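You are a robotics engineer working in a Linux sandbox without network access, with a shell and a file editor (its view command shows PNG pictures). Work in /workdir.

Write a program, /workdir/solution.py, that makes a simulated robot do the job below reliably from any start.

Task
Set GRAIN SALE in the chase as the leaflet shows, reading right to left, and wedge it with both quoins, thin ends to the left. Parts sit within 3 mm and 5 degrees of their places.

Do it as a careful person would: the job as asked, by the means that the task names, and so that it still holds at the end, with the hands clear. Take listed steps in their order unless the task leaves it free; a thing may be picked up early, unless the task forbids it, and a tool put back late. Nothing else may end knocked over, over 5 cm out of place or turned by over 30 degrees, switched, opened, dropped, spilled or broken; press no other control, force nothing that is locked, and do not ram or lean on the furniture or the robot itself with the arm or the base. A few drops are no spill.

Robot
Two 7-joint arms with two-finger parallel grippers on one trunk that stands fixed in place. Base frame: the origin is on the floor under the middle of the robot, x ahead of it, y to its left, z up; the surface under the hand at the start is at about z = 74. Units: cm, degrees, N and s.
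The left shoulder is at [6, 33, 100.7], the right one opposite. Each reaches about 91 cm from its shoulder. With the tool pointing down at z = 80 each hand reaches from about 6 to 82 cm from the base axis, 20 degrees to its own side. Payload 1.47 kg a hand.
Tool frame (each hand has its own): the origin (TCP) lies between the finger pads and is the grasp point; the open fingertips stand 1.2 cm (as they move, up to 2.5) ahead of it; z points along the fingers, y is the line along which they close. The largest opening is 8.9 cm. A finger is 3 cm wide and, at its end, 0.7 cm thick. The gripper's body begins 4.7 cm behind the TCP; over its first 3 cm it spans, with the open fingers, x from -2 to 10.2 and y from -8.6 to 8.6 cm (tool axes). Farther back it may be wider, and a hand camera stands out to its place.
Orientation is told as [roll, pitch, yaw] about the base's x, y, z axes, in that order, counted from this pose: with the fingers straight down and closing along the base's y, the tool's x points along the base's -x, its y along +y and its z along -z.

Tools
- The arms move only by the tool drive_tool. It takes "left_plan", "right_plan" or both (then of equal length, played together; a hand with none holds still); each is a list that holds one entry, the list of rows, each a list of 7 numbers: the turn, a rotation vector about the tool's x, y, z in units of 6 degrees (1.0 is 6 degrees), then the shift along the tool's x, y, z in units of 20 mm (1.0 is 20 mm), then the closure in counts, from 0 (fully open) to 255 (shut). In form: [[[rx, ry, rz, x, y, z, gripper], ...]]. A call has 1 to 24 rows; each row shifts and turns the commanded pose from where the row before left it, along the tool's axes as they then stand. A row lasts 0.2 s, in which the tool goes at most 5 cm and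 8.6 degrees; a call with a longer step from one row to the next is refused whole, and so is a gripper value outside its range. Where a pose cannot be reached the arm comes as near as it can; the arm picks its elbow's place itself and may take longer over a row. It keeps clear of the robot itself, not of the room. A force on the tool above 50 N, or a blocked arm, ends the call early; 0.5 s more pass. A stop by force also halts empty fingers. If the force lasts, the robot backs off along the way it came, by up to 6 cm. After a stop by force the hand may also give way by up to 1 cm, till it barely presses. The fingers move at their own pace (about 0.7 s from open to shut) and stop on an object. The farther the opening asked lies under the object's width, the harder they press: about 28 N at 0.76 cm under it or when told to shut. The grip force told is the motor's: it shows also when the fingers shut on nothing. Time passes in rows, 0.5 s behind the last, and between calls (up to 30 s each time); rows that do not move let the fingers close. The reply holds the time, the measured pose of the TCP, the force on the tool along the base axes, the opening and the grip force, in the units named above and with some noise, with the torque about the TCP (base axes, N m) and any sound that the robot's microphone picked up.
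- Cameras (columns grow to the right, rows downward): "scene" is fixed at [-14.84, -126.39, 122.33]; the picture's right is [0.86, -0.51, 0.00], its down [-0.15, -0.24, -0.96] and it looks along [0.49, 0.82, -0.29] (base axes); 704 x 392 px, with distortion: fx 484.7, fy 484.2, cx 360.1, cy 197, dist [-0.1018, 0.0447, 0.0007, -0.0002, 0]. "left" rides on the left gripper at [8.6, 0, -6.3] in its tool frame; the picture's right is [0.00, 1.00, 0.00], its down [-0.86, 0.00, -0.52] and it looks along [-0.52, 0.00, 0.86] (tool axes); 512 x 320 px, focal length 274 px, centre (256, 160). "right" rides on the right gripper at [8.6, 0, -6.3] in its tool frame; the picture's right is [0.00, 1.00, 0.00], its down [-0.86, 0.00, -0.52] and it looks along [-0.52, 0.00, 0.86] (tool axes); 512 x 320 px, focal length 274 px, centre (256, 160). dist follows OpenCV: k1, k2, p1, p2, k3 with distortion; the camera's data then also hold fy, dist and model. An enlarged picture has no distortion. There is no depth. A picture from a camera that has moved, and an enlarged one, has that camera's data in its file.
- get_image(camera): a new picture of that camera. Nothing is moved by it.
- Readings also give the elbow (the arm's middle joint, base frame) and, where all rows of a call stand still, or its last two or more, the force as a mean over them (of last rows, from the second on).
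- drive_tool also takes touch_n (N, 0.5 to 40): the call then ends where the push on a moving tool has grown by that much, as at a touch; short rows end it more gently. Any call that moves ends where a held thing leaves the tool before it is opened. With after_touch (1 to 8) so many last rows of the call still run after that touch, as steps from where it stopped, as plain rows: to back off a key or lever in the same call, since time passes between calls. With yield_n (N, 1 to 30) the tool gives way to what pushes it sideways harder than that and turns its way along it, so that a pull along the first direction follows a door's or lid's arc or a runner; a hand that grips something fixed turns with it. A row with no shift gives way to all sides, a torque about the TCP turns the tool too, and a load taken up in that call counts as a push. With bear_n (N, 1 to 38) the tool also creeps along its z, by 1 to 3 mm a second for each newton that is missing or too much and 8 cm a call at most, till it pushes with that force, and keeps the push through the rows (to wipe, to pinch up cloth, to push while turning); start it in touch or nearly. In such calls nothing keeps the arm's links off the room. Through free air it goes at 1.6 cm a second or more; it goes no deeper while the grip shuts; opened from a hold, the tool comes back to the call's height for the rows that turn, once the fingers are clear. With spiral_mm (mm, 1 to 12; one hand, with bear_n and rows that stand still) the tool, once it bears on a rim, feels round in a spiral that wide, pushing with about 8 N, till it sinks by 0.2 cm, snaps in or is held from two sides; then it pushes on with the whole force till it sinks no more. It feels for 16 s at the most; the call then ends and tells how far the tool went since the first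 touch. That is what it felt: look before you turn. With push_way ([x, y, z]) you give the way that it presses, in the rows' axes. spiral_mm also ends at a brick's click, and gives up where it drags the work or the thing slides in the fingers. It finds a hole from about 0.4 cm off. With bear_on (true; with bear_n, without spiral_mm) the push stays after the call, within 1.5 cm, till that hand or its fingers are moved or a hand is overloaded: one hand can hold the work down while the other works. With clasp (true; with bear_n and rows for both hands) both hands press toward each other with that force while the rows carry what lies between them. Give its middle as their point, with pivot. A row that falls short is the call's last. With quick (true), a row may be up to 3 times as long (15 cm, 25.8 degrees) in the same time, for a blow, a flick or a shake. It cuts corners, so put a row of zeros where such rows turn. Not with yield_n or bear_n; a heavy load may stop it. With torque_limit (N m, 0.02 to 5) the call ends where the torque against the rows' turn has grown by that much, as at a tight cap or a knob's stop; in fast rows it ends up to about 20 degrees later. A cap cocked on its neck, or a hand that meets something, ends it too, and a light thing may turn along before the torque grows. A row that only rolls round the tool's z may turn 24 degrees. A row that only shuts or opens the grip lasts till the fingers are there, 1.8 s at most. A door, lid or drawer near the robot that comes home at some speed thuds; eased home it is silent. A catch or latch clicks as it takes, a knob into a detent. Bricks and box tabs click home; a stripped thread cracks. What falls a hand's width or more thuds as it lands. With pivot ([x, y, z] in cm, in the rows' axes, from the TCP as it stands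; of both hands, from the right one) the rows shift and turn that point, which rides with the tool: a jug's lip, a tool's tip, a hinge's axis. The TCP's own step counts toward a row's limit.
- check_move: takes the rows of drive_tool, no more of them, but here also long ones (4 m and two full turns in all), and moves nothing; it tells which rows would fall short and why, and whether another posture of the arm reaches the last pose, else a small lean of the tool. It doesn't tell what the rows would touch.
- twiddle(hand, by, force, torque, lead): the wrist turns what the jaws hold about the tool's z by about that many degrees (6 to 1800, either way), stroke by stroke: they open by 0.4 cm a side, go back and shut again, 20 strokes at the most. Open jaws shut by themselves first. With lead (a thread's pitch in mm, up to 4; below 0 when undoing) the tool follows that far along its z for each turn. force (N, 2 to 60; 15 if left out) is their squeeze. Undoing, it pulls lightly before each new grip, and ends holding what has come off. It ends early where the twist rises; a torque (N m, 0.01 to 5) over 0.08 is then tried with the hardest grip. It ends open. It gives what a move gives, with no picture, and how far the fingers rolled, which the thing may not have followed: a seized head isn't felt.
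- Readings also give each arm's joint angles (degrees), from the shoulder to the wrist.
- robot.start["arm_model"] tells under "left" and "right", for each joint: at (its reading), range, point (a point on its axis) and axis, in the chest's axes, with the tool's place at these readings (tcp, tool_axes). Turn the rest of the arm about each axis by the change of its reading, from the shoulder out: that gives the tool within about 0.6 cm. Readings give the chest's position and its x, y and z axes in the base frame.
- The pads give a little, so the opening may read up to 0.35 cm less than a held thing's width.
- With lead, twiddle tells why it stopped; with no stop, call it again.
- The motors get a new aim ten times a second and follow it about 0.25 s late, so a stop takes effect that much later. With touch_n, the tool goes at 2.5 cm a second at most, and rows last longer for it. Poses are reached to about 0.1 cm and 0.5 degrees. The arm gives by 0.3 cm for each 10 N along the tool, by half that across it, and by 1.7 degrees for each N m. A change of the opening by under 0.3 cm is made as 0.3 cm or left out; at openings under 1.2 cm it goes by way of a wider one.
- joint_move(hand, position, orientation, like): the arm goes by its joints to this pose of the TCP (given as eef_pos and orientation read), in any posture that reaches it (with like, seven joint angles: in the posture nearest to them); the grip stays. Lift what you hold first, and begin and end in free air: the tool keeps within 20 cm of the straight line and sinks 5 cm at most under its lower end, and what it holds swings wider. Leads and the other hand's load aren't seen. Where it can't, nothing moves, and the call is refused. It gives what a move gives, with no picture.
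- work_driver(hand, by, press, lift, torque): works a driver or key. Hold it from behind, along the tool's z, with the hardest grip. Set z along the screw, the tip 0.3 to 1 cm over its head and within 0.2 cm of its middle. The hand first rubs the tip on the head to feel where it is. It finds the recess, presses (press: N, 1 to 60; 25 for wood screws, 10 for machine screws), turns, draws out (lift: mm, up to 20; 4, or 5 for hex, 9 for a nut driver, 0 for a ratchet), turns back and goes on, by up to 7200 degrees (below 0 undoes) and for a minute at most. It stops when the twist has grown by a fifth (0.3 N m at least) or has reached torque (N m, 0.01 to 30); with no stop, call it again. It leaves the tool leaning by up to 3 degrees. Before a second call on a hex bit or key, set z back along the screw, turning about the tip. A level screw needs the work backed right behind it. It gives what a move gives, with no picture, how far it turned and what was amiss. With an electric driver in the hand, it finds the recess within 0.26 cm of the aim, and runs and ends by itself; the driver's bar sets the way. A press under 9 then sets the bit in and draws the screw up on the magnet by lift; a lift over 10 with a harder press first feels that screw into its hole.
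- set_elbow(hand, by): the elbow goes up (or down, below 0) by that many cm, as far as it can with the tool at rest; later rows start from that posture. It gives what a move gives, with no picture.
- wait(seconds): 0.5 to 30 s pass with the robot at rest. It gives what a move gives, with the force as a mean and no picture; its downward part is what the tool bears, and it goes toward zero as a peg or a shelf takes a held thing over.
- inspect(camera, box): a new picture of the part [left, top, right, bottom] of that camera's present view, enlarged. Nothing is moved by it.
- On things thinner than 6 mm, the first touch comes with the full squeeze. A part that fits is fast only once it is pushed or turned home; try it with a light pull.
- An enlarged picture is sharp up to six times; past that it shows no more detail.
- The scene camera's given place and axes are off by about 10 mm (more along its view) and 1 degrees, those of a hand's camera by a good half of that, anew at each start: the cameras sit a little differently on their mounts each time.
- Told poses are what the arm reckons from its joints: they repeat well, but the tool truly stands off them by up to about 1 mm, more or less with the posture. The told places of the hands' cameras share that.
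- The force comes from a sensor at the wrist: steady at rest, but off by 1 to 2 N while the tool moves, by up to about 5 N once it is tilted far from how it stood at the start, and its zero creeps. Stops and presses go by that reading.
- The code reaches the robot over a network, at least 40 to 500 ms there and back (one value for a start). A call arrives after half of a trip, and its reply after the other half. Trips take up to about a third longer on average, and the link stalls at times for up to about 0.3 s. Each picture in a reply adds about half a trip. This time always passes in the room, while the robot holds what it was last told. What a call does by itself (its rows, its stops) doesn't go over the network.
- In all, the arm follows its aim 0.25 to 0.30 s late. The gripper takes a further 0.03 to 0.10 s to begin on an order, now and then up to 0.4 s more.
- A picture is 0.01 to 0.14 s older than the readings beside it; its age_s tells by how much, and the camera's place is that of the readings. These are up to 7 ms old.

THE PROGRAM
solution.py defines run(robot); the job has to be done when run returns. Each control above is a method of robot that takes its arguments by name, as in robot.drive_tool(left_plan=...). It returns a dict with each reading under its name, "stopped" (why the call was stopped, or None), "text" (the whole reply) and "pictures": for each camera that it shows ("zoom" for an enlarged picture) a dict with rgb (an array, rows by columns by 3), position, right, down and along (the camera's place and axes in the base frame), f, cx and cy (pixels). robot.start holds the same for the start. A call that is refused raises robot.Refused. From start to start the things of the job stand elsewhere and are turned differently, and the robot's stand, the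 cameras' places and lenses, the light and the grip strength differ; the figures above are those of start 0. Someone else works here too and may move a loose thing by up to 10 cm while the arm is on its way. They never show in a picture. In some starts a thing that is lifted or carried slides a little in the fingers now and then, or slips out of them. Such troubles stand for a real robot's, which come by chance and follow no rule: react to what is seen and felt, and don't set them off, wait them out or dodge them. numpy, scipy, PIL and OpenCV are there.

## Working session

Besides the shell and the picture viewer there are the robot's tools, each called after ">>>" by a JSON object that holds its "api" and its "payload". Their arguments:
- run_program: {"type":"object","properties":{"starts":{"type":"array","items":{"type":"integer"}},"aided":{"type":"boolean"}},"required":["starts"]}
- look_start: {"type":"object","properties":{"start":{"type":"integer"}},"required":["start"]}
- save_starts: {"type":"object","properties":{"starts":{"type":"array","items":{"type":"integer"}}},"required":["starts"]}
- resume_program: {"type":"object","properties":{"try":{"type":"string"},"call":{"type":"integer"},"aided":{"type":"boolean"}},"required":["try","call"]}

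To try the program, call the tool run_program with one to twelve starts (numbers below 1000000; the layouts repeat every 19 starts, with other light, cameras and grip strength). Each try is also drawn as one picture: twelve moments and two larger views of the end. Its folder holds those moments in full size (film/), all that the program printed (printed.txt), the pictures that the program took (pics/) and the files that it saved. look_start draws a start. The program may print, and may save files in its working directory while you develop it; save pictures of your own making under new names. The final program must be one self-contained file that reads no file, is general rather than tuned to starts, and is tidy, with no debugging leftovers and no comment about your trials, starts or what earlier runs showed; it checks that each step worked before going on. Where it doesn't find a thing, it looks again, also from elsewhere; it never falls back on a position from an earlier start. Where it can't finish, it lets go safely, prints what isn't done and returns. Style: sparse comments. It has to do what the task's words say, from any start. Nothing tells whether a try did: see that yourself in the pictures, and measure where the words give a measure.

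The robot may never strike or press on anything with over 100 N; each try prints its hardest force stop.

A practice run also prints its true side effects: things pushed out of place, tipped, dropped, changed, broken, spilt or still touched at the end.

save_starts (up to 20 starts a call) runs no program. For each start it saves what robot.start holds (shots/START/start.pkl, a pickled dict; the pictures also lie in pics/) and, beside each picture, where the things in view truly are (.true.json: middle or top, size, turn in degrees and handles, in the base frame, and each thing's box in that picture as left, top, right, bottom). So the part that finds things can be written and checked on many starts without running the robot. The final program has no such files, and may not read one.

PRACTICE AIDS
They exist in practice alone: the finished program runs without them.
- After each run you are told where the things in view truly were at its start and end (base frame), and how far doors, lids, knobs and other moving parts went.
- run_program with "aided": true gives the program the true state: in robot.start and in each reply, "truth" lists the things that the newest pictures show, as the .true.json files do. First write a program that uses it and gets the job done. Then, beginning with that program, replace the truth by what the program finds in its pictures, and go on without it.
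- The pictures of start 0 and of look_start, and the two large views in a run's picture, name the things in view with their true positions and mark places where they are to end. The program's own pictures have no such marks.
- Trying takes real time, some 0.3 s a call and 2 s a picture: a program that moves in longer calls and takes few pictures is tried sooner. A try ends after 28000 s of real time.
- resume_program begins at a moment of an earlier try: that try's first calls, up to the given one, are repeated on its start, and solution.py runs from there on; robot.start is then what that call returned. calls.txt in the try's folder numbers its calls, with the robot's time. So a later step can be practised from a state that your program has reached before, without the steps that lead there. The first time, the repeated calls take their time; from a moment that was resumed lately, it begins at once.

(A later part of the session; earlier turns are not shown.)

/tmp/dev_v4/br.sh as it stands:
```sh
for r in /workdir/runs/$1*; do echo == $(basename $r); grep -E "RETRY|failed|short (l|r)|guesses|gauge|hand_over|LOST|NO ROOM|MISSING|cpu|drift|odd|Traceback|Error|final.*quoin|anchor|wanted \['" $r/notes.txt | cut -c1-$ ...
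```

```bash
cd /workdir; cat dev/s5_drive.py dev/s6_survey.py
```

```text
class Arm(Links):
    """Moves one hand; keeps track of the pose that it was last told and of what it holds."""

    def __init__(self, robot, name):
        super().__init__(robot.start, name)
        self.robot, self.name, self.reading = robot, name, robot.start
        self.aim, self.grip = self.measured(), OPEN
        self.part = self.hold = self.held_width = None
        picture = robot.start["pictures"][name]
        camera = np.eye(4)
        camera[:3] = np.transpose([picture[k] for k in ("right", "down", "along", "position")])
        camera[:3, :3] = Rotation.from_matrix(camera[:3, :3]).as_matrix()
        self.mount = inv(self.aim) @ camera
        self.view = View(picture, self.mount, self.aim, OPEN, np.array([-0.15, -0.19, 5.0]))

    def call(self, control, **arguments):
        try:
            return getattr(self.robot, control)(**arguments)
        except self.robot.Refused as refusal:
            raise Failed(str(refusal)) from None

    def read(self, key):
        return self.reading[f"{self.name}_{key}"]

    def measured(self):
        pose = rigid(self.read("eef_pos"))
        pose[:3, :3] = Rotation.from_euler("xyz", self.read("orientation"), degrees=True).as_matrix()
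        return pose @ DOWN

    def held(self):
        """The part in the hand, where it now is."""
        return self.part.at(self.aim @ inv(self.hold))

    def look(self):
        self.reading = self.call("wait", seconds=0.5)
        self.settle()
        picture = self.call("get_image", camera=self.name)["pictures"][self.name]
        self.view = View(picture, self.mount, self.measured(), self.read("gripper_width"),
                         self.view.table)
        return self.view

    def enlarge(self, points):
        """An enlarged view of some points of the last view."""
        pixels, size = self.view.project(points), np.array(self.view.rgb.shape[1::-1])
        half = size / 2 * max((np.ptp(pixels, axis=0) / size).max() + 0.08, 0.25)
        if half[0] > size[0] / 3:
            return self.view
        middle = ((pixels.min(0) + pixels.max(0)) / 2).clip(half, size - half)
        window = [int(v) for v in np.r_[middle - half, middle + half]]
        picture = self.call("inspect", camera=self.name, box=window)["pictures"]["zoom"]
        return View(picture, self.mount, self.measured(), self.read("gripper_width"),
                    self.view.table)

    def halt(self):
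        self.reading = self.call("wait", seconds=1.0)
        self.aim = self.measured()

    def slipped(self):
        return self.part is not None and self.read("gripper_width") < self.held_width - 0.4

    def settle(self, feeling=False):
        """Checks the last move: that it arrived, and that what was held still is."""
        if self.slipped():
            raise Failed("it slipped out of the fingers")
        if self.reading["stopped"] and not feeling:
            raise Failed(self.reading["stopped"])
        if max(distance(self.aim, self.measured()),
               angle(self.aim, self.measured()) / 5) > (0.9 if feeling else 0.4):
            raise Failed("the arm fell short")

    def drive(self, poses, **options):
        """Goes through poses, a row for each, until the last one, a stop or a slip."""
        closure = float(np.clip(255 * (1 - self.grip / OPEN), 0, 255))
        for first in range(0, len(poses), 24):
            rows = []
            for pose in poses[first:first + 24]:
                step, self.aim = inv(self.aim) @ pose, pose
                rows.append([*(turn_of(step) / 6).tolist(), *(step[:3, 3] / 2).tolist(), closure])
            self.reading = self.call("drive_tool", **{f"{self.name}_plan": [rows]}, **options)
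            if self.reading["stopped"] or self.slipped():
                return

    def move(self, goal, grip=None, step=3.0, turn=8.0):
        if grip is not None:
            self.grip = min(grip, OPEN)
        self.drive(stepwise(self.aim, goal, step, turn))
        self.settle()

    def lift(self, height, step=3.0):
        self.move(shifted(self.aim, (0, 0, height)), step=step)

    def creep(self, goal, force, slow):
        start, length = self.aim, max(distance(self.aim, goal), 1e-3)
        left = np.r_[np.arange(0, slow, 0.08), np.arange(slow, 30, 0.3)]
        self.drive([between(start, goal, 1 - rest / length) for rest in left[left < length][::-1]],
                   touch_n=force)
        way, gone = (goal - start)[:3, 3], (self.measured() - start)[:3, 3]
        if self.reading["stopped"]:
            self.aim = between(start, goal, gone @ way / length ** 2)
        self.settle(feeling=True)
        return bool(self.reading["stopped"]) or length - gone @ way / length > 0.3

    def feel(self, goal, force, slow):
        """Moves until something is touched, the last `slow` cm at a crawl; true at a touch.

        The force reads false at speed, so a touch before the crawl has to come twice.
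        """
        while self.creep(goal, force, slow):
            here, left = self.aim, distance(self.aim, goal)
            if left < slow:
                return True
            self.move(between(here, goal, -0.15 / left))
            if self.creep(between(here, goal, min(0.35 / left, 1)), force, 1):
                return True
        return False

    def lower(self, goal, leeway=0.15, force=5.0):
        """Goes down to `goal`, or to just above what it meets within `leeway` of it."""
        if self.feel(goal, force, 0.16):
            if distance(self.aim, goal) > leeway:
                raise Failed("something was in the way")
            self.lift(0.1)

    def close_on(self, width):
        """Grips; true where what is between the fingers has about that width."""
        self.move(self.aim, max(width - 0.9, 0))
        self.held_width = self.read("gripper_width")
        return -0.45 < self.held_width - width < 0.3

    def release(self, slack):
        self.part = None
        self.move(self.aim, self.read("gripper_width") + slack)

    def jump(self, goal, joints):
        """Goes by the joints; false where the robot finds no way."""
        angles = Rotation.from_matrix((goal @ DOWN)[:3, :3]).as_euler("xyz", degrees=True)
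        try:
            self.reading = self.call("joint_move", hand=self.name, position=goal[:3, 3].tolist(),
                                     orientation=angles.tolist(), like=joints.tolist())
        except Failed:
            return False
        self.aim = goal
        self.settle()
        return True

    def raise_elbow(self):
        if abs(self.read("joint angles")[2]) > 15:
            self.reading = self.call("set_elbow", hand=self.name, by=30)
            self.settle()

    def legs(self, start, goal, count):
        """Poses from `start` on to `goal`, turning the way that the wrist allows."""
        ends = [np.r_[pose[:3, 3], self.twist(pose), attitude(pose)[1:]] for pose in (start, goal)]
        return [tool_pose(v[:3], self.bearing(v[:3]) + self.side * (v[3] + 180), *v[4:])
                for v in np.linspace(*ends, count + 1)[1:]]

    def travel(self, goal, bench):
        """Goes round the leaflet: by the joints where there is ample room, else gently by rows."""
        body = hand_points(self.read("gripper_width"))
        if self.part:
            body = np.vstack([body, self.part.at(inv(self.hold)).corners()])
        clearance = bench.clearance if bench else lambda points: 50
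        room = min([1.8] + [clearance(moved(pose, body)) for pose in (self.aim, goal)]) - 0.3
        if not self.part:
            postures = [np.array(self.read("joint angles")), self.posture(goal)]
            if postures[1] is not None:
                swept = np.vstack([moved(self.forward(joints)[0], body)
                                   for joints in np.linspace(*postures, 25)])
                ample = swept[:, 2].min() > TABLE + FREE - 1 and clearance(swept) > 3
                if ample and self.jump(goal, postures[1]):
                    return
        for up, back in product((0, 4, 10, 28), (0, 6, 14, 24, 34)):
            stops = [self.aim, goal]
            front = max(max(self.aim[0, 3], goal[0, 3]) - back, 40)
            if back or up:
                stops[1:1] = [shifted(pose, (min(front - pose[0, 3], 0), 0, up)) for pose in stops]
            poses = [self.aim]
            for a, b in zip(stops, stops[1:]):
                turn = abs(self.twist(a) - self.twist(b))
                poses += self.legs(a, b, int(max(distance(a, b) / 11.5, turn / 60)) + 1)
            rows = [row for a, b in zip(poses, poses[1:]) for row in stepwise(a, b, 3, 8)]
            if (clearance(np.vstack([moved(row, body) for row in rows])) > room
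                    and all(self.posture(pose) is not None for pose in poses[1:])):
                self.drive(rows)
                self.settle()
                self.raise_elbow()
                return
        raise Failed("there is no free way")


class Rig:
    """The two arms, of which one works while the other is parked."""

    def __init__(self, robot):
        self.arms = [Arm(robot, "left"), Arm(robot, "right")]
        self.busy = list(self.arms)
        self.bench = None
        self.missed = []  # poses that a hand set out for and did not reach

    def park(self, arm):
        arm.travel(tool_pose((30, arm.side * 48, 104), arm.side * 90), self.bench)
        self.busy.remove(arm)

    def go(self, arm, tool, grip=None):
        for other in [other for other in self.busy if other is not arm]:
            self.park(other)
        self.busy = [arm]
        try:
            if angle(arm.aim, tool) > 20 or distance(arm.aim, tool) > 12:
                if grip is not None and grip < arm.grip:
                    arm.move(arm.aim, grip)
                arm.travel(tool, self.bench)
                if grip in (None, arm.grip):
                    return
            arm.move(tool, grip, 2.0)
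        except Failed:
            if not arm.slipped():
                self.missed.append((arm, tool))
            raise

    def rise(self, arm):
        points = moved(arm.aim, hand_points(arm.read("gripper_width")))
        if arm.part:
            points = np.vstack([points, arm.held().corners()])
        gap = TABLE + (CARRY if arm.part else FREE) - points[:, 2].min()
        if gap > 0.1:
            arm.lift(gap, 1.0)

    def effort(self, arm, tools, opening=OPEN):
        """How awkward some poses are for an arm; infinite where one cannot be taken."""
        worst, hand = 0.0, hand_points(opening)
        for tool in tools:
            room = self.bench.clearance(moved(tool, hand)) if self.bench else 50
            joints = arm.posture(tool) if room > 0.3 and arm.side * tool[1, 3] > -28 else None
            if joints is None or joints[3] < 27 or abs(joints[6]) > 171:
                return np.inf
            misses = sum(other is arm and distance(tool, pose) < 4 and angle(tool, pose) < 20
                         for other, pose in self.missed)
            worst = max(worst, max(50 - joints[3], 0) / 5 + max(joints[3] - 168, 0) / 2
                        + max(3 - room, 0) * 2 + 5 * misses)
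        return worst

    def handy(self, choices, opening=OPEN):
        """The arm and poses of the easiest of some (arm, poses, drawback) choices, or None."""
        costs = [self.effort(arm, tools, opening) + drawback + 3 * (arm not in self.busy)
                 + abs(arm.twist(tools[0]) - arm.twist(arm.aim)) / 100
                 for arm, tools, drawback in choices]
        return choices[int(np.argmin(costs))][:2] if np.isfinite(min(costs)) else None

    def look_from(self, choices):
        """A view from the handiest of some choices, or None."""
        choice = self.handy(choices)
        if choice is None:
            return None
        arm, (tool,) = choice
        self.go(arm, tool, OPEN)
        return arm.look()

    def gaze(self, point, reach, yaws=range(0, 360, 45), tilts=(31, 15, 0, 50)):
        """A view of a point from `reach` cm; at a tilt of 31 the camera looks straight down."""
        choices = []
        for arm, yaw, tilt in product(self.arms, yaws, tilts):
            tool = tool_pose((0, 0, 0), yaw, tilt)
            camera = tool @ arm.mount
            eye = point - reach * unit(camera[:3, 2] - 0.12 * camera[:3, 1])
            drawback = abs(tilt - tilts[0]) / 10
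            choices.append((arm, [shifted(tool, eye - camera[:3, 3])], drawback))
        return self.look_from(choices)

    def overview(self, arm, x=60, z=110, ys=(50, 30, 10)):
        views = [self.look_from([(arm, [tool_pose((x - back, arm.side * y, z), arm.side * 90, 31)],
                                  back * 10) for back in (0, 5, 10)]) for y in ys]
        return [view for view in views if view]

    def survey(self, *place):
        arms = sorted(self.arms, key=lambda arm: arm not in self.busy)
        return [view for arm in arms for view in self.overview(arm, *place)]


class Survey(Rig):
    """Keeps track of the chase and of the parts: loose, placed, held or lost."""

    def __init__(self, robot, names):
        super().__init__(robot)
        self.names, self.chase, self.anchor = names, None, None
        self.loose, self.placed, self.lost = [], [], []

    def things(self, without=None):
        return [part for part in self.loose + self.placed + [self.chase] if part is not without]

    def wanted(self, name):
        parts = self.loose + self.placed + self.lost + [arm.part for arm in self.arms if arm.part]
        return self.names.count(name) > sum(part.name == name for part in parts)

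    def prepare(self):
        views = {arm: self.overview(arm) for arm in self.arms}
        every = [view for arm in self.arms for view in views[arm]]
        self.bench = Bench(every)
        self.chase = find_chase(every) or self.seek_chase()
        for arm in self.arms[::-1]:
            self.tune(arm, views[arm])
        self.bench, self.anchor = Bench(every), self.chase.pose
        self.take_stock(every)
        for place in ((50, 104), (64, 102, (56, 40, 22, 4))):
            if any(map(self.wanted, self.names)):
                self.take_stock(self.survey(*place))

    def seek_chase(self):
        for x, z in ((55, 108), (46, 104)):
            for arm in sorted(self.arms, key=lambda arm: arm not in self.busy):
                chase = find_chase(self.overview(arm, x, z, (2, 16)))
                if chase:
                    return chase
        raise Failed("the chase is not to be seen")

    def move_chase(self, pose):
        for part in self.placed:
            part.pose = pose @ inv(self.chase.pose) @ part.pose
        self.chase.pose = pose

    def match_chase(self, view, others=()):
        """Takes up the arm's small errors at a view; false where the chase has moved."""
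        self.move_chase(self.anchor)
        pose, found, count = fit(view, self.chase, ways(0.6, 0.6, about_z=2),
                                 self.things(self.chase) + list(others))
        self.note("chase", inv(self.anchor) @ pose, found, count)
        if found > 0.45 and distance(pose, self.anchor) < 0.4 and angle(pose, self.anchor) < 1.2:
            self.move_chase(pose)
            return True
        return count < 50

    def fix_chase(self):
        """Finds the chase anew; returns a view of it from above."""
        for again in (False, True):
            if again:
                self.move_chase(self.seek_chase().pose)
            view = self.gaze(self.chase.middle(), 24)
            if view:
                pose, found, _ = fit(view, self.chase, ways(1, 1, about_z=3), self.things(self.chase))
                self.note("anchor", inv(self.anchor) @ pose, found)
                if found > 0.5:
                    if distance(pose, self.anchor) > 0.25 or angle(pose, self.anchor) > 0.6:
                        self.anchor = pose
                    self.move_chase(pose)
                    return view
        raise Failed("the chase did not show clearly")

    def tune(self, arm, earlier):
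        """Finds the camera's mount from views of the chase from all round."""
        middle = self.chase.middle()
        away = middle[:2] - arm.shoulder[:2]
        over = arm.shoulder[:2] + unit(away) * min(norm(away) - 3, 63)
        views = []
        for twist, aside, z in ((-140, 0, 93), (-50, 9, 95), (-50, -9, 95), (40, 0, 93),
                                (130, 0, 93), (130, 0, 86)):
            tool = tool_pose((*over, z), arm.bearing(middle) + arm.side * (twist + 180))
            tool = tool @ rigid((0, aside, 0))
            tools = [shifted(tool, (*-unit(away) * back, 0)) for back in (0, 4, 8, 12)]
            for tool in [tool for tool in tools if self.effort(arm, [tool]) < 4][:1]:
                self.go(arm, tool)
                views.append(arm.look())
        edges = moved(self.chase.pose, self.chase.shape.samples[:, :3])
        near = [view for view in views + earlier if view.sees(edges).mean() > 0.4]
        mount, pose, found = calibrate(near, self.chase) if len(near) > 2 else (None, None, 0)
        if found < 0.55:
            raise Failed("the chase did not show clearly")
        arm.mount, self.chase.pose = mount, pose
        for view in earlier:
            view.pose = view.tool @ mount

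    def take_stock(self, views):
        """Follows the loose parts that some views show, and adds those still wanted."""
        found = []
        for view in views:
            self.loose = [part for part in self.loose
                          if view.share(view.colours.table, part.core()) < 0.6]
            skip = self.bench.off_table(view) | view.cover(self.chase.corners())
            found += find_parts(view, skip, [self.chase])
        for part in distinct(found):
            there = [old for old in self.loose if old.holds(part.core())]
            same = [old for old in there if old.name == part.name]
            if same:
                same[0].pose = part.pose
            elif self.wanted(part.name) and all(old.score < part.score for old in there):
                self.loose = [old for old in self.loose if old not in there] + [part]

    def spot(self, arm, part):
        """Takes a close look at a loose part; false where it is not there."""
        view, others = arm.look(), self.things(part)
        if part.name in ("N", "red quoin", "green quoin") and judge(view, part, others).score > 0.6:
            view = arm.enlarge(part.at(part.pose @ np.diag([1.7, 1.7, 1, 1])).corners())
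        found = [judge(view, part.at(part.pose @ flat(0, 0, 0, yaw)), others)
                 for yaw in ((0,) if part.name in SYMMETRIC else (0, 180))]
        best = max(found, key=lambda guess: guess.score)
        self.note("spot", part.name, inv(part.pose) @ best.pose, *[f.score for f in found])
        if best.score > 0.65:
            part.pose = best.pose
        return best.score > 0.65

    def miss(self, part):
        """Looks round for a part that is not where it was seen."""
        self.loose.remove(part)
        self.take_stock([view for view in [self.gaze(part.middle(), 32)] if view])
        if self.wanted(part.name):
            self.lost.append(part)

    def clues(self, view, part):
        return Clues(view, part.name, self.things(part), self.bench)

    def circle(self, point, wide):
        """Views of a point from above and, aslant, from four sides."""
        near = point + np.reshape(np.meshgrid(*[(-1, 1)] * 3), (3, -1)).T * (3.5, 3.5, 2)
        sides = [(range(0, 360, 45), (31, 15))]
        sides += [((yaw, yaw + 25, yaw - 25), (-12, 0, 12)) for yaw in (0, 90, 180, 270)]
        views = []
        for yaws, tilts in sides:
            if self.gaze(point, 27 if wide else 21, yaws, tilts):
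                views.append(self.busy[0].view if wide else self.busy[0].enlarge(near))
        return views

    def leads(self, part, views):
        """Up to three places on the table where a lost part may be, the likeliest first."""
        room, places = self.bench.room([]), []
        leads = [lead for view in views for lead in self.clues(view, part).leads()]
        leads.sort(key=lambda lead: norm(lead[1] - part.middle()) / 20 - np.log(lead[0]))
        for _, point in leads:
            if self.bench.read(room, point[None]) > 1.1 and all(norm(point - p) > 4 for p in places):
                places.append(point)
        return places[:3]

    def hunt(self):
        """One of the lost parts and the ways that it may lie, the best first; or None."""
        part, best = self.lost[0], (0.0,)
        last_seen = part.middle() * (1, 1, 0) + (0, 0, TABLE)
        for search, enough in ((lambda: [self.gaze(last_seen, 32)], 0.9), (self.survey, 0.8),
                               (lambda: self.survey(50, 104), 0.75)):
            views = [view for view in search() if view]
            self.take_stock(views)
            for point in self.leads(part, views):
                views = self.circle(point, any(lost.shape.long for lost in self.lost))
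                for lost in self.lost if len(views) > 1 else ():
                    guesses = self.examine(lost, point, views)
                    if guesses[0].score > best[0]:
                        best = guesses[0].score, lost, guesses
                if best[0] > 1.1:
                    break
            if best[0] > enough:
                _, part, guesses = best
                part.pose, part.score = guesses[0].pose, guesses[0].score
                return part, guesses
        return None

    def examine(self, part, point, views):
        """Ways for a part to lie near a point, each scored up to 2 by its colours and edges."""
        clues, others = [self.clues(view, part) for view in views], self.things(part)

        def rated(guess, bonus):
            guess = refit(views, guess, others)
            edges, core = moved(guess.pose, guess.shape.samples[:, :3]), guess.core()
            afloat = edges[:, 2].min() > TABLE + 0.35 and not any(o.holds(edges, 0.35) for o in others)
            sunk = any(other.holds(core) > len(core) / 8 for other in others)
            guess.score += np.mean([clue.score(guess.pose[None]) for clue in clues])
            guess.score += bonus + 0.015 * guess.pose[2, 2] - 0.3 * (afloat or sunk)
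            return guess

        free, *laid = locate(clues, part, point)
        groups = [[rated(guess, 0) for guess in lookalikes(flat_part)] for flat_part in laid]
        groups += [[rated(guess, -0.04)] for guess in (free, polish(views, free, others))]
        guesses = max(groups, key=lambda group: max(guess.score for guess in group))
        guesses.sort(key=lambda guess: -guess.score)
        self.note("guesses", part.name, point, len(views), guesses[0].pose, *[f"{g.pose[2, :3].round(1)}{g.score:.2f}" for g in guesses[:4]])
        return guesses

    def note(self, *what):
        pass
```

```bash
cd /workdir; cat dev/s7_handle.py dev/z_dev.py
```

```text
PADS = np.array([(x, 0, -z) for x in np.linspace(-1.35, 1.35, 10) for z in np.arange(0.15, 3, 0.3)])
LEANS = list(product((0, 8, -10, 16, -18, 24, 32, 40, 48), (0, 12, -12, 24, -24)))


def grasps(part, leans=LEANS, asides=None):
    """(grasp, width) for the ways to get hold of a part as it lies, the plainest first.

    leans: the hand's tilts and rolls. asides: shifts from the part's middle toward the camera.
    """
    rest, own = part.rest(), part.at(np.eye(4))
    if asides is None:
        asides = (0.4, 3, -3, 6, -6) if part.shape.long else (0, 0.9, -0.9)
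    options = []
    for yaw in (0, 90, 180, 270):
        frame = inv(rest) @ flat(0, 0, 0, yaw)
        points = moved(inv(frame), part.shape.samples[:, :3])
        for aside in asides:
            x = (points[:, 0].min() + points[:, 0].max()) / 2 - aside
            near = points[np.abs(points[:, 0] - x) < 1.5]
            if len(near) < 4 or np.ptp(near[:, 1]) > 6:
                continue
            width, top = np.ptp(near[:, 1]), near[:, 2].max()
            for tilt, roll in leans:
                sines = np.abs(np.sin(np.radians((tilt, roll))))
                low = max(min(0.4, top / 4) + sines @ (1.5, width / 2 + 1), top - 2.5)
                for z in [low] + [z for z in (top - 1.1, top - 0.75, top - 0.5) if z > low + 0.2]:
                    tips = frame @ tool_pose((x, near[:, 1].min() + width / 2, z), 0, tilt, roll)
                    slope = np.degrees(np.arccos(np.clip(-part.pose[2, :3] @ tips[:3, 2], -1, 1)))
                    cost = slope + 1.5 * abs(roll) + 4 * abs(aside) + 10 * (z - low)
                    options.append((cost, tips, width))
    for _, tips, width in sorted(options, key=lambda option: option[0]):
        pads = [PADS + (0, side * (width / 2 - 0.3), 0) for side in (1, -1)]
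        if all(own.holds(moved(tips, pad)) >= 7 for pad in pads):
            yield tips @ rigid((0, 0, -tip_length(width))), width


def breadth(part, tool):
    """How wide a part is between the pads of a hand."""
    x, y, _ = moved(inv(tool) @ part.pose, part.shape.samples[:, :3]).T
    return np.ptp(y[np.abs(x) < 1.5]) if (np.abs(x) < 1.5).any() else 0.0


class Handling(Survey):
    """Takes parts up, sets them down, and stands up those that fell."""

    def __init__(self, robot, names):
        super().__init__(robot, names)
        self.balked = []

    def approach(self, arm, tool):
        """Where the hand looks from before it grasps at `tool`."""
        return shifted(tool, (*unit(arm.shoulder - tool[:3, 3])[:2], 8))

    def taking(self, arm, part, tool, width):
        """The effort of a grasp at `tool`; infinite where it has just failed or has no room."""
        if any(distance(tool, other) < 1 and angle(tool, other) < 30 for other in self.balked):
            return np.inf
        opening = min(width + 1.2, OPEN)
        hand = moved(tool, np.vstack([finger_points(width, opening), hand_points(opening)]))
        if hand[:, 2].min() < TABLE + 0.1 or any(
                other.holds(hand, 0.15) for other in self.things(part)
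                if distance(other.pose, tool) < 10 + other.shape.size.max()):
            return np.inf
        effort = self.effort(arm, [tool, shifted(tool, (0, 0, CARRY))], opening)
        if effort == np.inf:
            return effort
        return max(effort, self.effort(arm, [self.approach(arm, tool)]))

    def free_places(self, part, pose, apart=0.0):
        """Places with room on the table for a part turned like `pose`, the best first."""
        shape, start = part.shape, part.middle()
        pose = shifted(pose, -moved(pose, shape.middle) * (1, 1, 0))
        pose[2, 3] -= moved(pose, shape.corners)[:, 2].min()
        spots = grid(np.arange(30, 75, 2), np.arange(-54, 55, 2), TABLE)
        spots = spots[norm(spots[:, :2] - start[:2], axis=1) >= apart]
        stretch = np.min([norm(spots[:, :2] - arm.shoulder[:2], axis=1) for arm in self.arms], 0)
        far = (norm(spots - start, axis=1) + 0.7 * norm(spots - self.chase.middle(), axis=1)
               + 0.8 * (stretch - 58).clip(0))
        chart, options = self.bench.room(self.things(part)), []
        for yaw in range(0, 360, 45):
            outline = moved(flat(0, 0, 0, yaw) @ pose, shape.samples[::4, :3])
            room = self.bench.read(chart, (spots[:, None] + outline).reshape(-1, 3))
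            room = room.reshape(len(spots), -1).min(1)
            costs = far - 6 * room.clip(0, 4) + abs(wrap(yaw)) / 45
            options += [(costs[i], yaw, i) for i in np.flatnonzero(room > 1.4)]
        return (flat(*spots[i], yaw) @ pose for _, yaw, i in sorted(options))

    def stage(self, arm, part, hold, width, places, good=lambda pose: True):
        """The first good one of some places where a grasp can set a part down, or None."""
        within = (pose for pose in places if self.taking(arm, part, pose @ hold, width) < 2)
        return next(filter(good, islice(within, 1200)), None)

    def relay(self, part, moves, good=lambda pose: True, apart=0.0):
        """(arm, grasp, width, place) for the first move that can be made, or None.

        A move is a grasp, its width, and how the part is to be turned when it is set down.
        """
        moves, arms = list(moves), sorted(self.arms, key=lambda arm: arm not in self.busy)
        starts = ((arm, *move) for limits in ((0, 3), (3, 20)) for move in moves for arm in arms
                  if limits[0] <= self.taking(arm, part, part.pose @ move[0], move[1]) < limits[1])
        for arm, hold, width, pose in islice(starts, 24):
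            place = self.stage(arm, part, hold, width, self.free_places(part, pose, apart), good)
            if place is not None:
                return arm, hold, width, place
        return None

    def close_round(self, arm, part, hold, width):
        """Brings the fingers down round a part and grips; true where the width is right."""
        tool = part.pose @ hold
        up = unit((0, 0, 1) - tool[2, 1] * tool[:3, 1])
        tips = moved(tool, finger_points(width, width + 1.2))[:, 2].min()
        arm.move(shifted(tool, up * (part.corners()[:, 2].max() + 0.6 - tips)), width + 1.2)
        self.balked.append(tool)
        arm.lower(tool)
        return arm.close_on(width)

    def take(self, arm, part, hold, width):
        held = self.close_round(arm, part, hold, width)
        if held and part in self.loose:
            offset = self.clues(arm.look(), part).offset(part, (part.pose @ hold)[:3, 0])
            self.note("offset", offset)
            held = abs(offset) < 0.55
        if not held:
            raise Failed("it is not where it was seen")
        (self.loose if part in self.loose else self.lost).remove(part)
        arm.part, arm.hold, self.balked = part, hold, []
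        arm.lift(max(TABLE + CARRY - part.corners()[:, 2].min(), 2), 1.0)

    def put_down(self, arm, pose, sure):
        """Sets the held part on the table; unless it is sure to stand so, it counts as lost."""
        part, tool = arm.part, pose @ arm.hold
        self.go(arm, shifted(tool, (0, 0, CARRY)))
        arm.feel(shifted(tool, (0, 0, -0.4)), 4, 0.8)
        self.note("down", arm.aim[2, 3] - tool[2, 3])
        part.pose = pose
        (self.loose if sure and distance(arm.aim, tool) < 0.7 else self.lost).append(part)
        arm.release(1.2)
        arm.lift(7)

    def set_aside(self, arm):
        part = arm.part
        places = chain([part.pose] * bool(part.stands_on(TABLE)), self.free_places(part, part.laid()))
        place = self.stage(arm, part, arm.hold, arm.held_width, places)
        if place is None:
            raise Failed("there is no room to set it down")
        self.put_down(arm, place, part.stands_on(TABLE))

    def carry(self, part, arm, hold, width, place):
        self.go(arm, self.approach(arm, part.pose @ hold), OPEN)
        self.take(arm, part, hold, width)
        self.put_down(arm, place, False)

    def gauge(self, part, guesses):
        """Tells by its width in the fingers on which face a nearly square part lies."""
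        unrolled = [lean for lean in LEANS if lean[1] == 0]
        for (hold, width), arm in product(grasps(part, unrolled), self.busy + self.arms):
            tool = part.pose @ hold
            widths = np.array([breadth(guess, tool) for guess in guesses])
            if width < 3 and self.taking(arm, part, tool, width) < 6:
                if np.ptp(widths) > 0.05:
                    self.go(arm, self.approach(arm, tool), OPEN)
                    self.close_round(arm, part, hold, widths.max())
                    misses = np.abs(widths - arm.held_width)
                    part.pose = guesses[np.argmax([g.score for g in guesses] - 4 * misses)].pose
                    self.balked.pop()
                    self.note("gauge", arm.held_width, widths, part.pose[2, :3])
                    arm.release(1.2)
                    self.rise(arm)
                return

    def tip_up(self, part):
        """Turns a short part by 80 degrees toward upright and lets it topple the rest."""
        moves = []
        for start, end in ((-22, 58), (58, -22)):
            for hold, width in grasps(part, [(start, 0)], np.linspace(-1.6, 1.6, 9)):
                turned = part.pose @ hold @ rigid(turn=(0, end - start, 0)) @ inv(hold)
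                tips = moved(turned @ hold, finger_points(width, width))[:, 2].min()
                if (turned[2, 2] > part.pose[2, 2] + 0.5
                        and tips > part.at(turned).corners()[:, 2].min() + 0.3):
                    moves.append((hold, width, turned))
        move = self.relay(part, moves)
        if move:
            self.carry(part, *move)
        return bool(move)

    def meeting(self, giver, taker, gift, receipt):
        """Poses in which two hands, leaning apart, hold a part together, or None."""
        choices = []
        for x, y, yaw, roll in product((40, 48), (-15, 0, 15), range(0, 360, 20), (45, -45)):
            first = tool_pose((x, y, TABLE + 10), yaw, 0, roll)
            second = first @ inv(gift) @ receipt
            if giver.side * first[1, 2] < -0.5 and second[2, 2] < -0.6:
                cost = (self.effort(giver, [first], 4) + abs(y) / 20 + abs(first[0, 2])
                        + self.effort(taker, [second, second @ rigid((0, 0, -10))], 4)
                        + max(16 - distance(first, self.chase.pose), 0) / 4)
                choices.append((cost, first, second))
        best = min(choices, key=lambda choice: choice[0], default=[np.inf])
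        return best[1:] if best[0] < np.inf else None

    def passes(self, part):
        """The ways to give a long part a quarter turn toward upright, from hand to hand."""
        rests = [rest for rest in part.shape.rests if abs(rest[2, :3] @ part.pose[2, :3]) < 0.2
                 and part.at(rest).corners()[:, 2].max() < 6]
        goal = part.at(shifted(max(rests, key=lambda rest: rest[2, 2]), (0, 0, TABLE)))
        gifts, receipts = (list(grasps(p, [(0, 0)], [3.0]))[:2] for p in (part, goal))
        for (gift, width), (receipt, span), (giver, taker) in product(
                gifts, receipts, (self.arms, self.arms[::-1])):
            poses = gift[:3, 0] @ receipt[:3, 0] < 0 and self.meeting(giver, taker, gift, receipt)
            if poses:
                place = self.stage(taker, part, receipt, span, self.free_places(part, goal.pose))
                if place is not None:
                    yield giver, gift, width, (taker, receipt, span, poses, place)

    def pass_up(self, part):
        """Passes a long part from hand to hand, or first lays it where that can be done."""
        passes = list(self.passes(part))

        def possible(pose):
            return [way for way in passes if self.taking(way[0], part, pose @ way[1], way[2]) < 6]

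        if possible(part.pose):
            giver, gift, width, rest = possible(part.pose)[0]
            self.go(giver, self.approach(giver, part.pose @ gift), OPEN)
            self.take(giver, part, gift, width)
            self.hand_over(giver, *rest)
            return True
        move = passes and self.relay(part, [(*grip, part.pose) for grip in grasps(part)], possible)
        if move:
            self.carry(part, *move)
        return bool(move)

    def hand_over(self, giver, taker, receipt, span, poses, place):
        part = giver.part
        self.go(giver, poses[0])
        self.busy = [giver, taker]
        taker.move(taker.aim, span + 2.4)
        taker.travel(poses[1] @ rigid((0, 0, -10)), self.bench)
        met = not taker.feel(poses[1], 5, 0.16) and taker.close_on(span)
        if met:
            taker.part, taker.hold, part.pose = part, receipt, place
        idle = giver if met else taker
        idle.release(2.0)
        idle.move(idle.aim @ rigid((0, 0, -10)))
        if not met:
            raise Failed("the other hand did not get hold of it")
        self.put_down(taker, place, False)

    def stand_up(self, part, guesses):
        """Takes a found part a step toward standing upright on the table."""
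        if part.lies_on(TABLE) and part.name not in FACES:
            self.gauge(part, guesses)
        if part.stands_on(TABLE):
            self.lost.remove(part)
            self.loose.append(part)
        elif not (part.lies_on(TABLE) and (self.pass_up if part.shape.long else self.tip_up)(part)):
            move = self.relay(part, [(*grip, part.laid()) for grip in grasps(part)], apart=5)
            if move is None:
                raise Failed("it lies where the fingers cannot get at it")
            self.carry(part, *move)




# ---- development hooks ----
import pickle, traceback, time as _time
np.set_printoptions(precision=2, suppress=True, linewidth=170)
LOG, NOTES = [], []
def _fmt(v):
    if isinstance(v, np.ndarray) and v.shape == (4, 4): return f"{v[:3, 3]}{np.round(turn_of(v), 1)}"
    if isinstance(v, (float, np.floating)): return f"{v:.2f}"
    return str(v)
def _note(self, *what):
    t = max(a.reading["time"] for a in self.arms)
    NOTES.append(f"{t:6.1f} p{len(LOG)} " + " ".join(map(_fmt, what)))
Survey.note = _note
_call = Arm.call
def _call2(self, control, **k):
    r = _call(self, control, **k)
    if control in ("get_image", "inspect"):
        p = dict(list(r["pictures"].values())[0]); m = self.measured(); ch = JOB.chase and JOB.chase.pose
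        tags = [f.name for f in traceback.extract_stack(limit=8) if f.name not in ("_call2", "look", "g", "look_from", "<lambda>", "<listcomp>", "gaze", "fix_chase")]
        p.update(tag=tags[-1], hand=self.name, tcp=m[:3, 3], R=m[:3, :3], w=self.read("gripper_width"), mount=self.mount, chase=ch, t=self.reading["time"], table=self.view.table,
                 loose=[(q.name, q.pose) for q in JOB.loose], placed=[(q.name, inv(ch) @ q.pose) for q in JOB.placed], lost=[(q.name, q.pose) for q in JOB.lost],
                 carried=self.part and (self.part.name, self.hold), truth=r.get("truth"))
        LOG.append(p)
    return r
Arm.call = _call2
_init = Job.__init__
def _init2(self, robot):
    global JOB; JOB = self; _init(self, robot)
Job.__init__ = _init2
def _wrap(cls, name, show):
    f = getattr(cls, name)
    def g(self, *a, **k):
        t = _time.process_time(); r = f(self, *a, **k); t = _time.process_time() - t
        s = show(self, a, r)
        if s: JOB.note(name, *s, *([f"cpu={t:.0f}"] if t > 3 else []))
        return r
    setattr(cls, name, g)
_wrap(Survey, "take_stock", lambda s, a, r: [len(s.loose), "wanted", [n for n in s.names if s.wanted(n)], "low", [f"{p.name}:{p.score:.2f}" for p in s.loose if p.score < .82]])
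_wrap(Survey, "tune", lambda s, a, r: [a[0].name, s.chase.pose])
_wrap(Job, "plan", lambda s, a, r: [a[0].name, r[0].pose[:2, 3], r[1].name, attitude(r[0].pose @ r[2]).round(), None if r[4] is None else r[4][:2, 3]])
_wrap(Handling, "relay", lambda s, a, r: [a[0].name, r and (r[0].name, attitude(a[0].pose @ r[1]).round(), round(r[2], 2), r[3][:2, 3], attitude(r[3] @ r[1]).round())])
_wrap(Handling, "pass_up", lambda s, a, r: ["hand_over", r])
_wrap(Survey, "spot", lambda s, a, r: [] if r else ["MISSING"])
_wrap(Job, "lose", lambda s, a, r: ["LOST", a[0].name])
_wrap(Job, "push", lambda s, a, r: [] if r else ["NO ROOM"])
_wrap(Arm, "jump", lambda s, a, r: [] if r else ["REFUSED", s.aim[:3, 3], attitude(s.aim), a[0][:3, 3], attitude(a[0]), a[1]])
_wrap(Arm, "close_on", lambda s, a, r: [a[0], s.held_width])
_creep = Arm.creep
def _creep2(self, goal, force, slow):
    f0 = np.array(self.read("wrist_force")); way = unit((goal - self.aim)[:3, 3])
    r = _creep(self, goal, force, slow)
    if r and distance(self.aim, goal) >= slow: JOB.note("early", force, distance(self.aim, goal), way, np.array(self.read("wrist_force")) - f0)
    return r
Arm.creep = _creep2
_finit = Failed.__init__
def _finit2(self, *a):
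    _finit(self, *a); JOB.note("failed", "<".join(f.name for f in traceback.extract_stack(limit=9)[-2::-1] if f.name != "g"))
    if "short" in str(self) or "slipped" not in str(self) and traceback.extract_stack(limit=2)[0].name == "settle":
        for m in JOB.busy: JOB.note("short", m.name, (m.measured() - m.aim)[:3, 3], angle(m.aim, m.measured()), m.read("wrist_force"), m.read("joint angles"), m.reading["stopped"])
Failed.__init__ = _finit2
_main = run
def run(robot):
    try: _main(robot)
    except Exception:
        NOTES.append(traceback.format_exc()[-900:]); print("EXCEPTION")
    for s in JOB.steps:
        if s.part: NOTES.append(f"final {s.name} {JOB.offset(s)}")
    open("notes.txt", "w").write("\n".join(NOTES) + "\n")
    pickle.dump((LOG, JOB.bench and dict(vars(JOB.bench))), open("log.pkl", "wb"))
    print(len(JOB.placed), "placed", sum("RETRY" in n for n in NOTES), "retries")
```

```bash
cd /workdir; cat dev/s8_job.py; cat dev/br.sh dev/dr.sh
```

```text
LEFT, UP = np.array([-1.0, 0, 0]), np.array([0, 1.0, 0])
GAP, LOW = 0.75, 0.8  # a slanted part's left end: from what it is to meet, and over the floor


class Step:
    """A part's place in the chase, and how it is held and brought there.

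    entry: where the part is let down, counted from its place.
    tips: the middle between the fingertips, in the part's frame. yaw: the hand's, on the part.
    ahead: a shift of the grasp toward the camera, which keeps a long part's end in view.
    """

    def __init__(self, name, place, method, entry, tips, width, yaw=0.0, ahead=0.0):
        self.name, self.method, self.width, self.tips = name, method, width, tips[2]
        self.shape, self.place = SHAPES[name], flat(*place, FLOOR)
        self.entry = shifted(self.place, (*entry, 0))
        half = self.shape.size[0] / 2
        self.slanted = self.entry @ rigid((GAP - half, 0, LOW), (0, -4.4, 0)) @ flat(half, 0, 0)
        self.grasps = [grasp(tips, width, yaw + flip) @ rigid((ahead, 0, 0)) for flip in (0, 180)]
        self.part, self.seen, self.pushes, self.entries = None, False, 0, 0


def row(names, y):
    """Left to right; the fingers keep off the left neighbour, and the last part's off the wall."""
    x, steps = 1.7 - INNER_X, []
    for name in names:
        width, last = SHAPES[name].size[0], len(steps) == len(names) - 1
        tips = (max(1.8 - width / 2, 0), 0, 0.85 if last and name == "quad" else 0.7)
        steps.append(Step(name, (x + width / 2 + 0.02, y), "drop" if last else "slide",
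                          (0.8, -1.9), tips, 5.0))
        x += width + 0.02
    return steps


def leaflet_steps():
    """The parts in the leaflet's order."""
    return [
        Step("long stick", (0, 7.35), "slant", (0, -1.7), (0, 0, 0.6), 1.7, ahead=0.9),
        Step("short stick", (-7.9, 1.15), "slide", (1.7, -0.8), (0, 0, 0.6), 1.7, 90),
        *row("NIARG", 4.0),
        Step("rule", (0.85, 1.1), "slant", (0, -1.9), (0, 0, 0.7), 0.8, ahead=0.2),
        *row(["quad", *"ELAS", "quad"], -1.8),
        Step("foot stick", (0, -5.5), "slant", (0, -1.0), (0, 0.35, 0.9), 1.82, 2.3, ahead=0.9),
        Step("red quoin", (-4.2, -7.255), "wedge", (2.4, -0.5), (0, -1.15, 0.95), 4.0, 90),
        Step("green quoin", (3.6, -6.945), "wedge", (2.4, -0.6), (0, -0.9, 0.95), 4.0, 90),
    ]


class Job(Handling):
    def __init__(self, robot):
        self.steps = leaflet_steps()
        super().__init__(robot, [step.name for step in self.steps])
        self.ready = self.upset = self.disturbed = False

    # Fetching

    def settings(self, step):
        """The arms and grasps that can bring a part to its place, each with its effort."""
        poses = [step.entry, shifted(step.entry, (0, 0, CARRY - FLOOR))]
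        poses += [shifted(step.slanted, (0, 0, 1.6))] * (step.method == "slant")
        choices = [(self.effort(arm, [self.chase.pose @ pose @ hold for pose in poses],
                                step.width + 0.6), arm, hold)
                   for arm in self.arms for hold in step.grasps]
        choices = [choice for choice in choices if np.isfinite(choice[0])]
        if not choices:
            raise Failed("its place is out of reach")
        return choices

    def direct(self, step, part, settings, pose):
        """The best (cost, arm, pose, grasp) to bring a part at `pose` straight to its place."""
        choices = []
        for (cost, arm, hold), yaw in product(settings, (0, 180)[:1 + (part.name in SYMMETRIC)]):
            turned = pose @ flat(0, 0, 0, yaw)
            turn = arm.twist(turned @ hold) - arm.twist(self.chase.pose @ step.entry @ hold)
            cost += self.taking(arm, part, turned @ hold, step.width) + abs(turn) / 100
            choices.append((cost + 1.5 * (arm not in self.busy), arm, turned, hold))
        return min(choices, key=lambda choice: choice[0])

    def plan(self, step):
        """(part, arm, grasp, width, place): place is where to set the part down first, or None."""
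        settings = self.settings(step)
        least = min(cost for cost, _, _ in settings)
        (cost, arm, pose, hold), part = min(
            [(self.direct(step, part, settings, part.pose), part)
             for part in self.loose if part.name == step.name], key=lambda entry: entry[0][0])
        if cost > least + 9:
            move = self.relay(part, [(*grip, part.pose) for grip in grasps(part)],
                              lambda place: self.direct(step, part, settings, place)[0] < least + 6)
            if move:
                return (part, *move)
        if cost == np.inf:
            self.miss(part)
            raise Failed(f"the {part.name} is out of reach")
        part.pose = pose
        return part, arm, hold, step.width, None

    def bring(self, step):
        if not any(part.name == step.name for part in self.loose):
            self.lost.append(Part(step.name, self.chase.pose))
            return
        part, arm, hold, width, place = self.plan(step)
        before = part.pose
        self.go(arm, self.approach(arm, part.pose @ hold), OPEN)
        if not self.spot(arm, part):
            self.miss(part)
        elif distance(part.pose, before) < 1.0 and angle(part.pose, before) < 8:
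            self.take(arm, part, hold, width)
            if place is None:
                self.set_in(arm, step)
            else:
                self.put_down(arm, place, True)

    # Setting

    def along(self, arm, shift):
        """The hand's aim, shifted along the chase's axes."""
        return shifted(arm.aim, self.chase.pose[:3, :3] @ shift)

    def holding_at(self, arm, pose, up=0.0):
        """The tool's pose for the held part to be at a pose in the chase, or so far above it."""
        return self.chase.pose @ shifted(pose, (0, 0, up)) @ arm.hold

    def set_in(self, arm, step):
        self.go(arm, self.holding_at(arm, step.entry, CARRY - FLOOR))
        if not self.match_chase(arm.look(), [arm.held()]):
            raise Failed("the chase has moved")
        x, y = (step.entry - step.place)[:2, 3]
        if step.method == "slant":
            self.slant_in(arm, step)
        elif step.method == "wedge":
            self.drop_in(arm, step, UP, x * TAPER - y, step.tips - 0.1)
        elif step.method == "drop":
            self.drop_in(arm, step, LEFT, x, step.tips - 0.1 if step.name == "quad" else WALL - FLOOR)
        else:
            arm.move(self.holding_at(arm, step.entry, TYPE_HIGH + 0.3))
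            arm.lower(self.holding_at(arm, step.entry, 0.12), 0.7)
            self.touch(arm, *((UP, -y) if step.name == "short stick" else (LEFT, x)))
        left = (x, 0, 0) if step.name == "short stick" or step.method == "wedge" else (0, y, 0)
        self.admit(step, arm.part, self.chase.pose @ shifted(step.place, left), False)
        step.pushes, step.entries = 0, step.entries + 1
        arm.release(0.55)
        self.rise(arm)

    def admit(self, step, part, pose, seen):
        part.pose, step.part, step.seen = pose, part, seen
        self.placed.append(part)

    def touch(self, arm, way, gap):
        """Slides the held part on until it meets what stands `gap` cm ahead."""
        start = arm.aim
        touched = arm.feel(self.along(arm, way * (gap + 0.8)), 3, 1.3)
        self.note("touch", touched, round(distance(arm.aim, start) - gap, 2))
        if not touched:
            raise Failed("it did not meet its neighbour")

    def feel_wall(self, arm, tool):
        """Goes down on to the wall's top, which should be met at `tool`, and just clear again."""
        if not arm.feel(shifted(tool, (0, 0, -0.35)), 3, 0.8) or arm.aim[2, 3] > tool[2, 3] + 0.8:
            raise Failed("the chase's wall was not felt")
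        self.note("wall", round(arm.aim[2, 3] - tool[2, 3], 2))
        arm.lift(0.09)

    def drop_in(self, arm, step, way, gap, depth):
        """Slides a part over the wall's top against its neighbour, then lets it down."""
        arm.move(self.holding_at(arm, step.entry, WALL - FLOOR + 1.2))
        self.feel_wall(arm, self.holding_at(arm, step.entry, WALL - FLOOR))
        self.touch(arm, way, gap)
        arm.move(self.along(arm, -0.07 * way))
        arm.lower(shifted(arm.aim, (0, 0, -depth)), 0.3, 4)

    def slant_in(self, arm, step):
        """Puts a long part's left end against the wall, then lets the right end down."""
        arm.move(self.holding_at(arm, step.slanted, 1.6))
        arm.lower(self.holding_at(arm, step.slanted))
        self.touch(arm, LEFT, GAP)
        half = step.shape.size[0] / 2
        x = moved(inv(self.chase.pose) @ arm.held().pose, (-half, 0, 0))[0] + half - 0.03
        level = flat(x, step.entry[1, 3], FLOOR)
        arm.move(self.holding_at(arm, level, LOW), step=0.1, turn=0.6)
        self.note("level", np.array(arm.read("wrist_force")), np.array(arm.read("ft_torque")))
        if step.name != "foot stick":
            arm.lower(self.holding_at(arm, level, 0.1), 0.5)

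    # Pushing home

    def push(self, tips, way, length, edgewise=False):
        """Pushes with the shut fingers from `tips` along `way`, both in the chase's frame.

        Fingers over the wall's top skim along it. False where they have no room.
        """
        yaw = np.degrees(np.arctan2(way[1], way[0])) + (0 if edgewise else 90)
        choices = []
        for arm, flip in product(self.arms, (0, 180)):
            tool = self.chase.pose @ grasp(tips, 0, yaw + flip)
            end = shifted(tool, self.chase.pose[:3, :3] @ way * length)
            choices.append((arm, [shifted(tool, (0, 0, FREE - tips[2])), tool, end], 0))
        fingers = moved(tool, finger_points(0, 0))
        choice = self.handy(choices, 0)
        if not choice or any(part.holds(fingers, -0.1) for part in self.placed):
            return False
        arm, (above, tool, end) = choice
        self.go(arm, above, 0)
        arm.lift(CARRY - FREE)
        if tips[2] == WALL:
            self.feel_wall(arm, tool)
        else:
            arm.lower(tool)
        end[2, 3] = arm.aim[2, 3]
        touched = arm.feel(end, 4, 0.9)
        self.note("push", touched, round(distance(arm.aim, end), 2))
        arm.move(self.along(arm, -0.3 * way))
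        self.rise(arm)
        return True

    def push_up(self, step, x, y):
        width, length = step.shape.size
        gap, end = step.place[1, 3] - y + 0.5, y - length / 2
        if step.name == "short stick":
            return self.push((x + 0.95, end - 1.5, FLOOR + 0.95), UP, gap + 0.86)
        if step.name == "long stick":
            return self.push((x, end - 1.7, FLOOR + 0.95), UP, gap + 1.06)
        if step.name == "rule":
            return self.push((x, end - 2.0, FLOOR + 0.3), UP, gap + 0.5, edgewise=True)
        if step.name == "foot stick":
            return self.push((1.0, -INNER_Y - 0.2, WALL), UP, 2.25)
        if step.name == "quad":
            return self.push((x - width / 2 + 1.8, -INNER_Y - 0.2, WALL), UP, 3.96)
        return self.push((x + max(1.75 - width / 2, 0), end - 1.3, FLOOR + 1.65), UP, gap + 0.66)

    def push_left(self, step, x, y):
        gap, end = x - step.place[0, 3] + 0.5, x + step.shape.size[0] / 2
        if step.name in ("I", "quad"):
            return self.push((end + 2.0, y - 0.3, FLOOR + 0.3), LEFT, gap + 0.5, edgewise=True)
        if step.name == "short stick":
            return self.push((end + 1.7, y, FLOOR + 0.95), LEFT, gap + 1.06)
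        return self.push((end + 1.3, y - 0.3, FLOOR + 1.65), LEFT, gap + 0.66)

    def drive_quoin(self, step, x, y):
        way = x - step.place[0, 3]
        return self.push((x + np.sign(way) * 3.3, y - 1.25, WALL), LEFT * np.sign(way), abs(way) + 0.66)

    def offset(self, step, pose=None):
        """How far a step's part is from its place: x, y and turn, in the chase's frame."""
        pose = inv(step.place) @ inv(self.chase.pose) @ (step.part.pose if pose is None else pose)
        return np.array([pose[0, 3], pose[1, 3], yaw_of(pose)])

    def home(self, step):
        """Whether a part was seen in its place; walls and neighbours stop it left and above."""
        if step.part is None or not step.seen:
            return False
        x, y, turn = self.offset(step)
        if step.method == "wedge":
            return abs(x) < 0.2 and abs(y) < 0.45 and abs(turn) < 3.5
        return -0.6 < x < 0.28 and -0.3 < y < 0.6 and abs(turn) < 3.5

    def seat(self, step):
        """Pushes a part toward its place, and looks."""
        x, y, _ = self.offset(step)
        if step.method == "wedge":
            push = self.drive_quoin
        elif step.method == "slide" and x > 0.25 and y > -0.5:
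            push = self.push_left
        else:
            push = self.push_up
        step.pushes += 1
        if push(step, *(step.place[:2, 3] + (x, y))) or not step.seen:
            self.inspect(step)
        last = all(later.part is None for later in self.steps[self.steps.index(step) + 1:])
        if step.part and step.pushes == 4 and last and step.entries < 3 \
                and (np.abs(self.offset(step)) > (0.5, 0.6, 5)).any():
            self.lose(step)

    # Checking

    def measure(self, view, step, seeds):
        """Fits a placed part from some offsets; false where the view does not show it."""
        others, found = self.things(step.part), []
        for x, y, yaw in seeds:
            part = step.part.at(self.chase.pose @ step.place @ flat(x, y, 0, yaw))
            part.pose, share, count = fit(view, part, ways(0.5, 0.5, about_z=3), others)
            looks = face_match(view, part) if part.name in FACES else top_match(view, part, others)
            part.score = (share + looks) / 2 * min(1, count / 25) * (looks > 0.5)
            found.append(part)
        best = max(found, key=lambda part: part.score)
        self.note("seen", step.name, best.score, self.offset(step, best.pose))
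        if best.score > 0.6:
            step.part.pose, step.seen = best.pose, True
        return best.score > 0.6

    def inspect(self, step):
        """Looks closely for a part between where it was and its place."""
        x, y = step.place[:2, 3]
        before = self.offset(step)
        step.part.pose = self.chase.pose @ step.place
        for again in (False, True):
            if again:
                self.fix_chase()
            view = self.look_from([
                (arm, [self.chase.pose @ tool_pose((x * share, y * share, 12), yaw)], cost - share)
                for arm in self.arms for yaw, cost in ((90, 1), (270, 4), (0, 5), (180, 5))
                for share in (1, 0.6)]) or self.fix_chase()
            if self.match_chase(view):
                break
        seeds = np.linspace(np.zeros(3), before, int(norm(before[:2]) / 0.7) + 2)
        if not self.measure(view, step, seeds):
            self.lose(step)

    def lose(self, step):
        self.placed.remove(step.part)
        self.lost.append(step.part)
        step.part = None

    def review(self):
        """Measures all that is in the chase."""
        view = self.fix_chase()
        steps = [step for step in self.steps if step.part]
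        for step in [step for step in steps
                     if not (self.measure(view, step, [self.offset(step)]) and self.home(step))]:
            step.pushes = min(step.pushes, 2)
            self.inspect(step)
        self.disturbed = False

    # Mishaps

    def recover(self):
        """Frees the hands after a mishap."""
        for arm in self.busy:
            arm.halt()
            if self.chase and norm(arm.aim[:2, 3] - self.chase.middle()[:2]) < 24:
                self.disturbed = True
            if arm.slipped():
                self.lost.append(arm.held())
                arm.part = None
            with suppress(Failed):
                if arm.part is None and arm.grip > 0:
                    arm.release(1.0)
            with suppress(Failed):
                self.rise(arm)
            arm.halt()
        for arm in [arm for arm in self.busy if arm.part]:
            self.set_aside(arm)
        self.upset = False

    def retrieve(self):
        """Finds a lost part; unless it stands before its place, it is brought to the table."""
        found = self.hunt()
        if found is None:
            self.review()
            raise Failed(f"the {self.lost[0].name} is not to be seen")
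        part, guesses = found
        step = next(step for step in self.steps if step.name == part.name and step.part is None)
        earlier = self.steps[:self.steps.index(step)]
        if all(other.part for other in earlier) and step.pushes < 4:
            span = np.sort([np.zeros(2), (step.entry - step.place)[:2, 3]], axis=0)
            for guess in guesses:
                offset = self.offset(step, guess.pose)
                if guess.score > part.score - 0.1 and guess.stands_on(TABLE + FLOOR) \
                        and (np.abs(offset[:2] - offset[:2].clip(*span)) < 0.5).all() \
                        and abs(offset[2]) < 10:
                    self.lost.remove(part)
                    self.admit(step, part, guess.pose, True)
                    return
        self.disturbed |= self.bench.read(self.bench.room([self.chase]), part.corners()).min() < 1
        self.stand_up(part, guesses)

    # The whole job

    def due(self):
        return [step for step in self.steps
                if step.part is None or (not self.home(step) and step.pushes < 4)]

    def advance(self):
        """Does the next thing that there is to do; false when there is none."""
        if self.upset:
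            self.recover()
        elif not self.ready:
            self.prepare()
            self.ready = True
        elif self.lost:
            self.retrieve()
        elif self.disturbed:
            self.review()
        elif self.due():
            step = self.due()[0]
            (self.seat if step.part else self.bring)(step)
        else:
            return False
        return True

    def work(self):
        """Goes on until the job is done, or until it has long made no headway."""
        fewest, patience = np.inf, 0
        while True:
            if len(self.due()) < fewest:
                fewest, patience = len(self.due()), 60
            try:
                patience -= 1
                if not self.advance():
                    return
                trouble = "no headway was made"
            except Failed as failure:
                self.note("RETRY", failure)
                self.upset, trouble = True, str(failure)
                patience -= 5
            if patience < 0:
                raise Failed(trouble)

    def stand_down(self):
        for attempt in range(3):
            try:
                if self.upset or attempt:
                    self.recover()
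                for arm in list(self.busy):
                    self.park(arm)
                return
            except Failed as failure:
                print("The hands are not yet clear:", failure)


def run(robot):
    job = Job(robot)
    try:
        job.work()
        job.disturbed = True
        job.work()
    except Failed as failure:
        print("Stopped:", failure)
    finally:
        job.stand_down()
    undone = [step.name for step in job.steps if not job.home(step)]
    print("Not in place: " + ", ".join(undone) if undone else "The forme is set and wedged.")
for r in /workdir/runs/$1*; do echo == $(basename $r); grep -E "RETRY|failed|short (l|r)|guesses|gauge|hand_over|REFUSED|LOST|NO ROOM|MISSING|cpu|Traceback|Error|final.*quoin|anchor|wanted \['" $r/notes.txt | cut -c1-${2:-170}; done
for r in /workdir/runs/$1*; do echo == $(basename $r); grep -E "RETRY|guesses|gauge|hand_over|REFUSED|LOST|NO ROOM|MISSING|cpu|Traceback|Error" $r/notes.txt | grep -v "slipped out" | cut -c1-${2:-125} | head -${3:-40}; done
```

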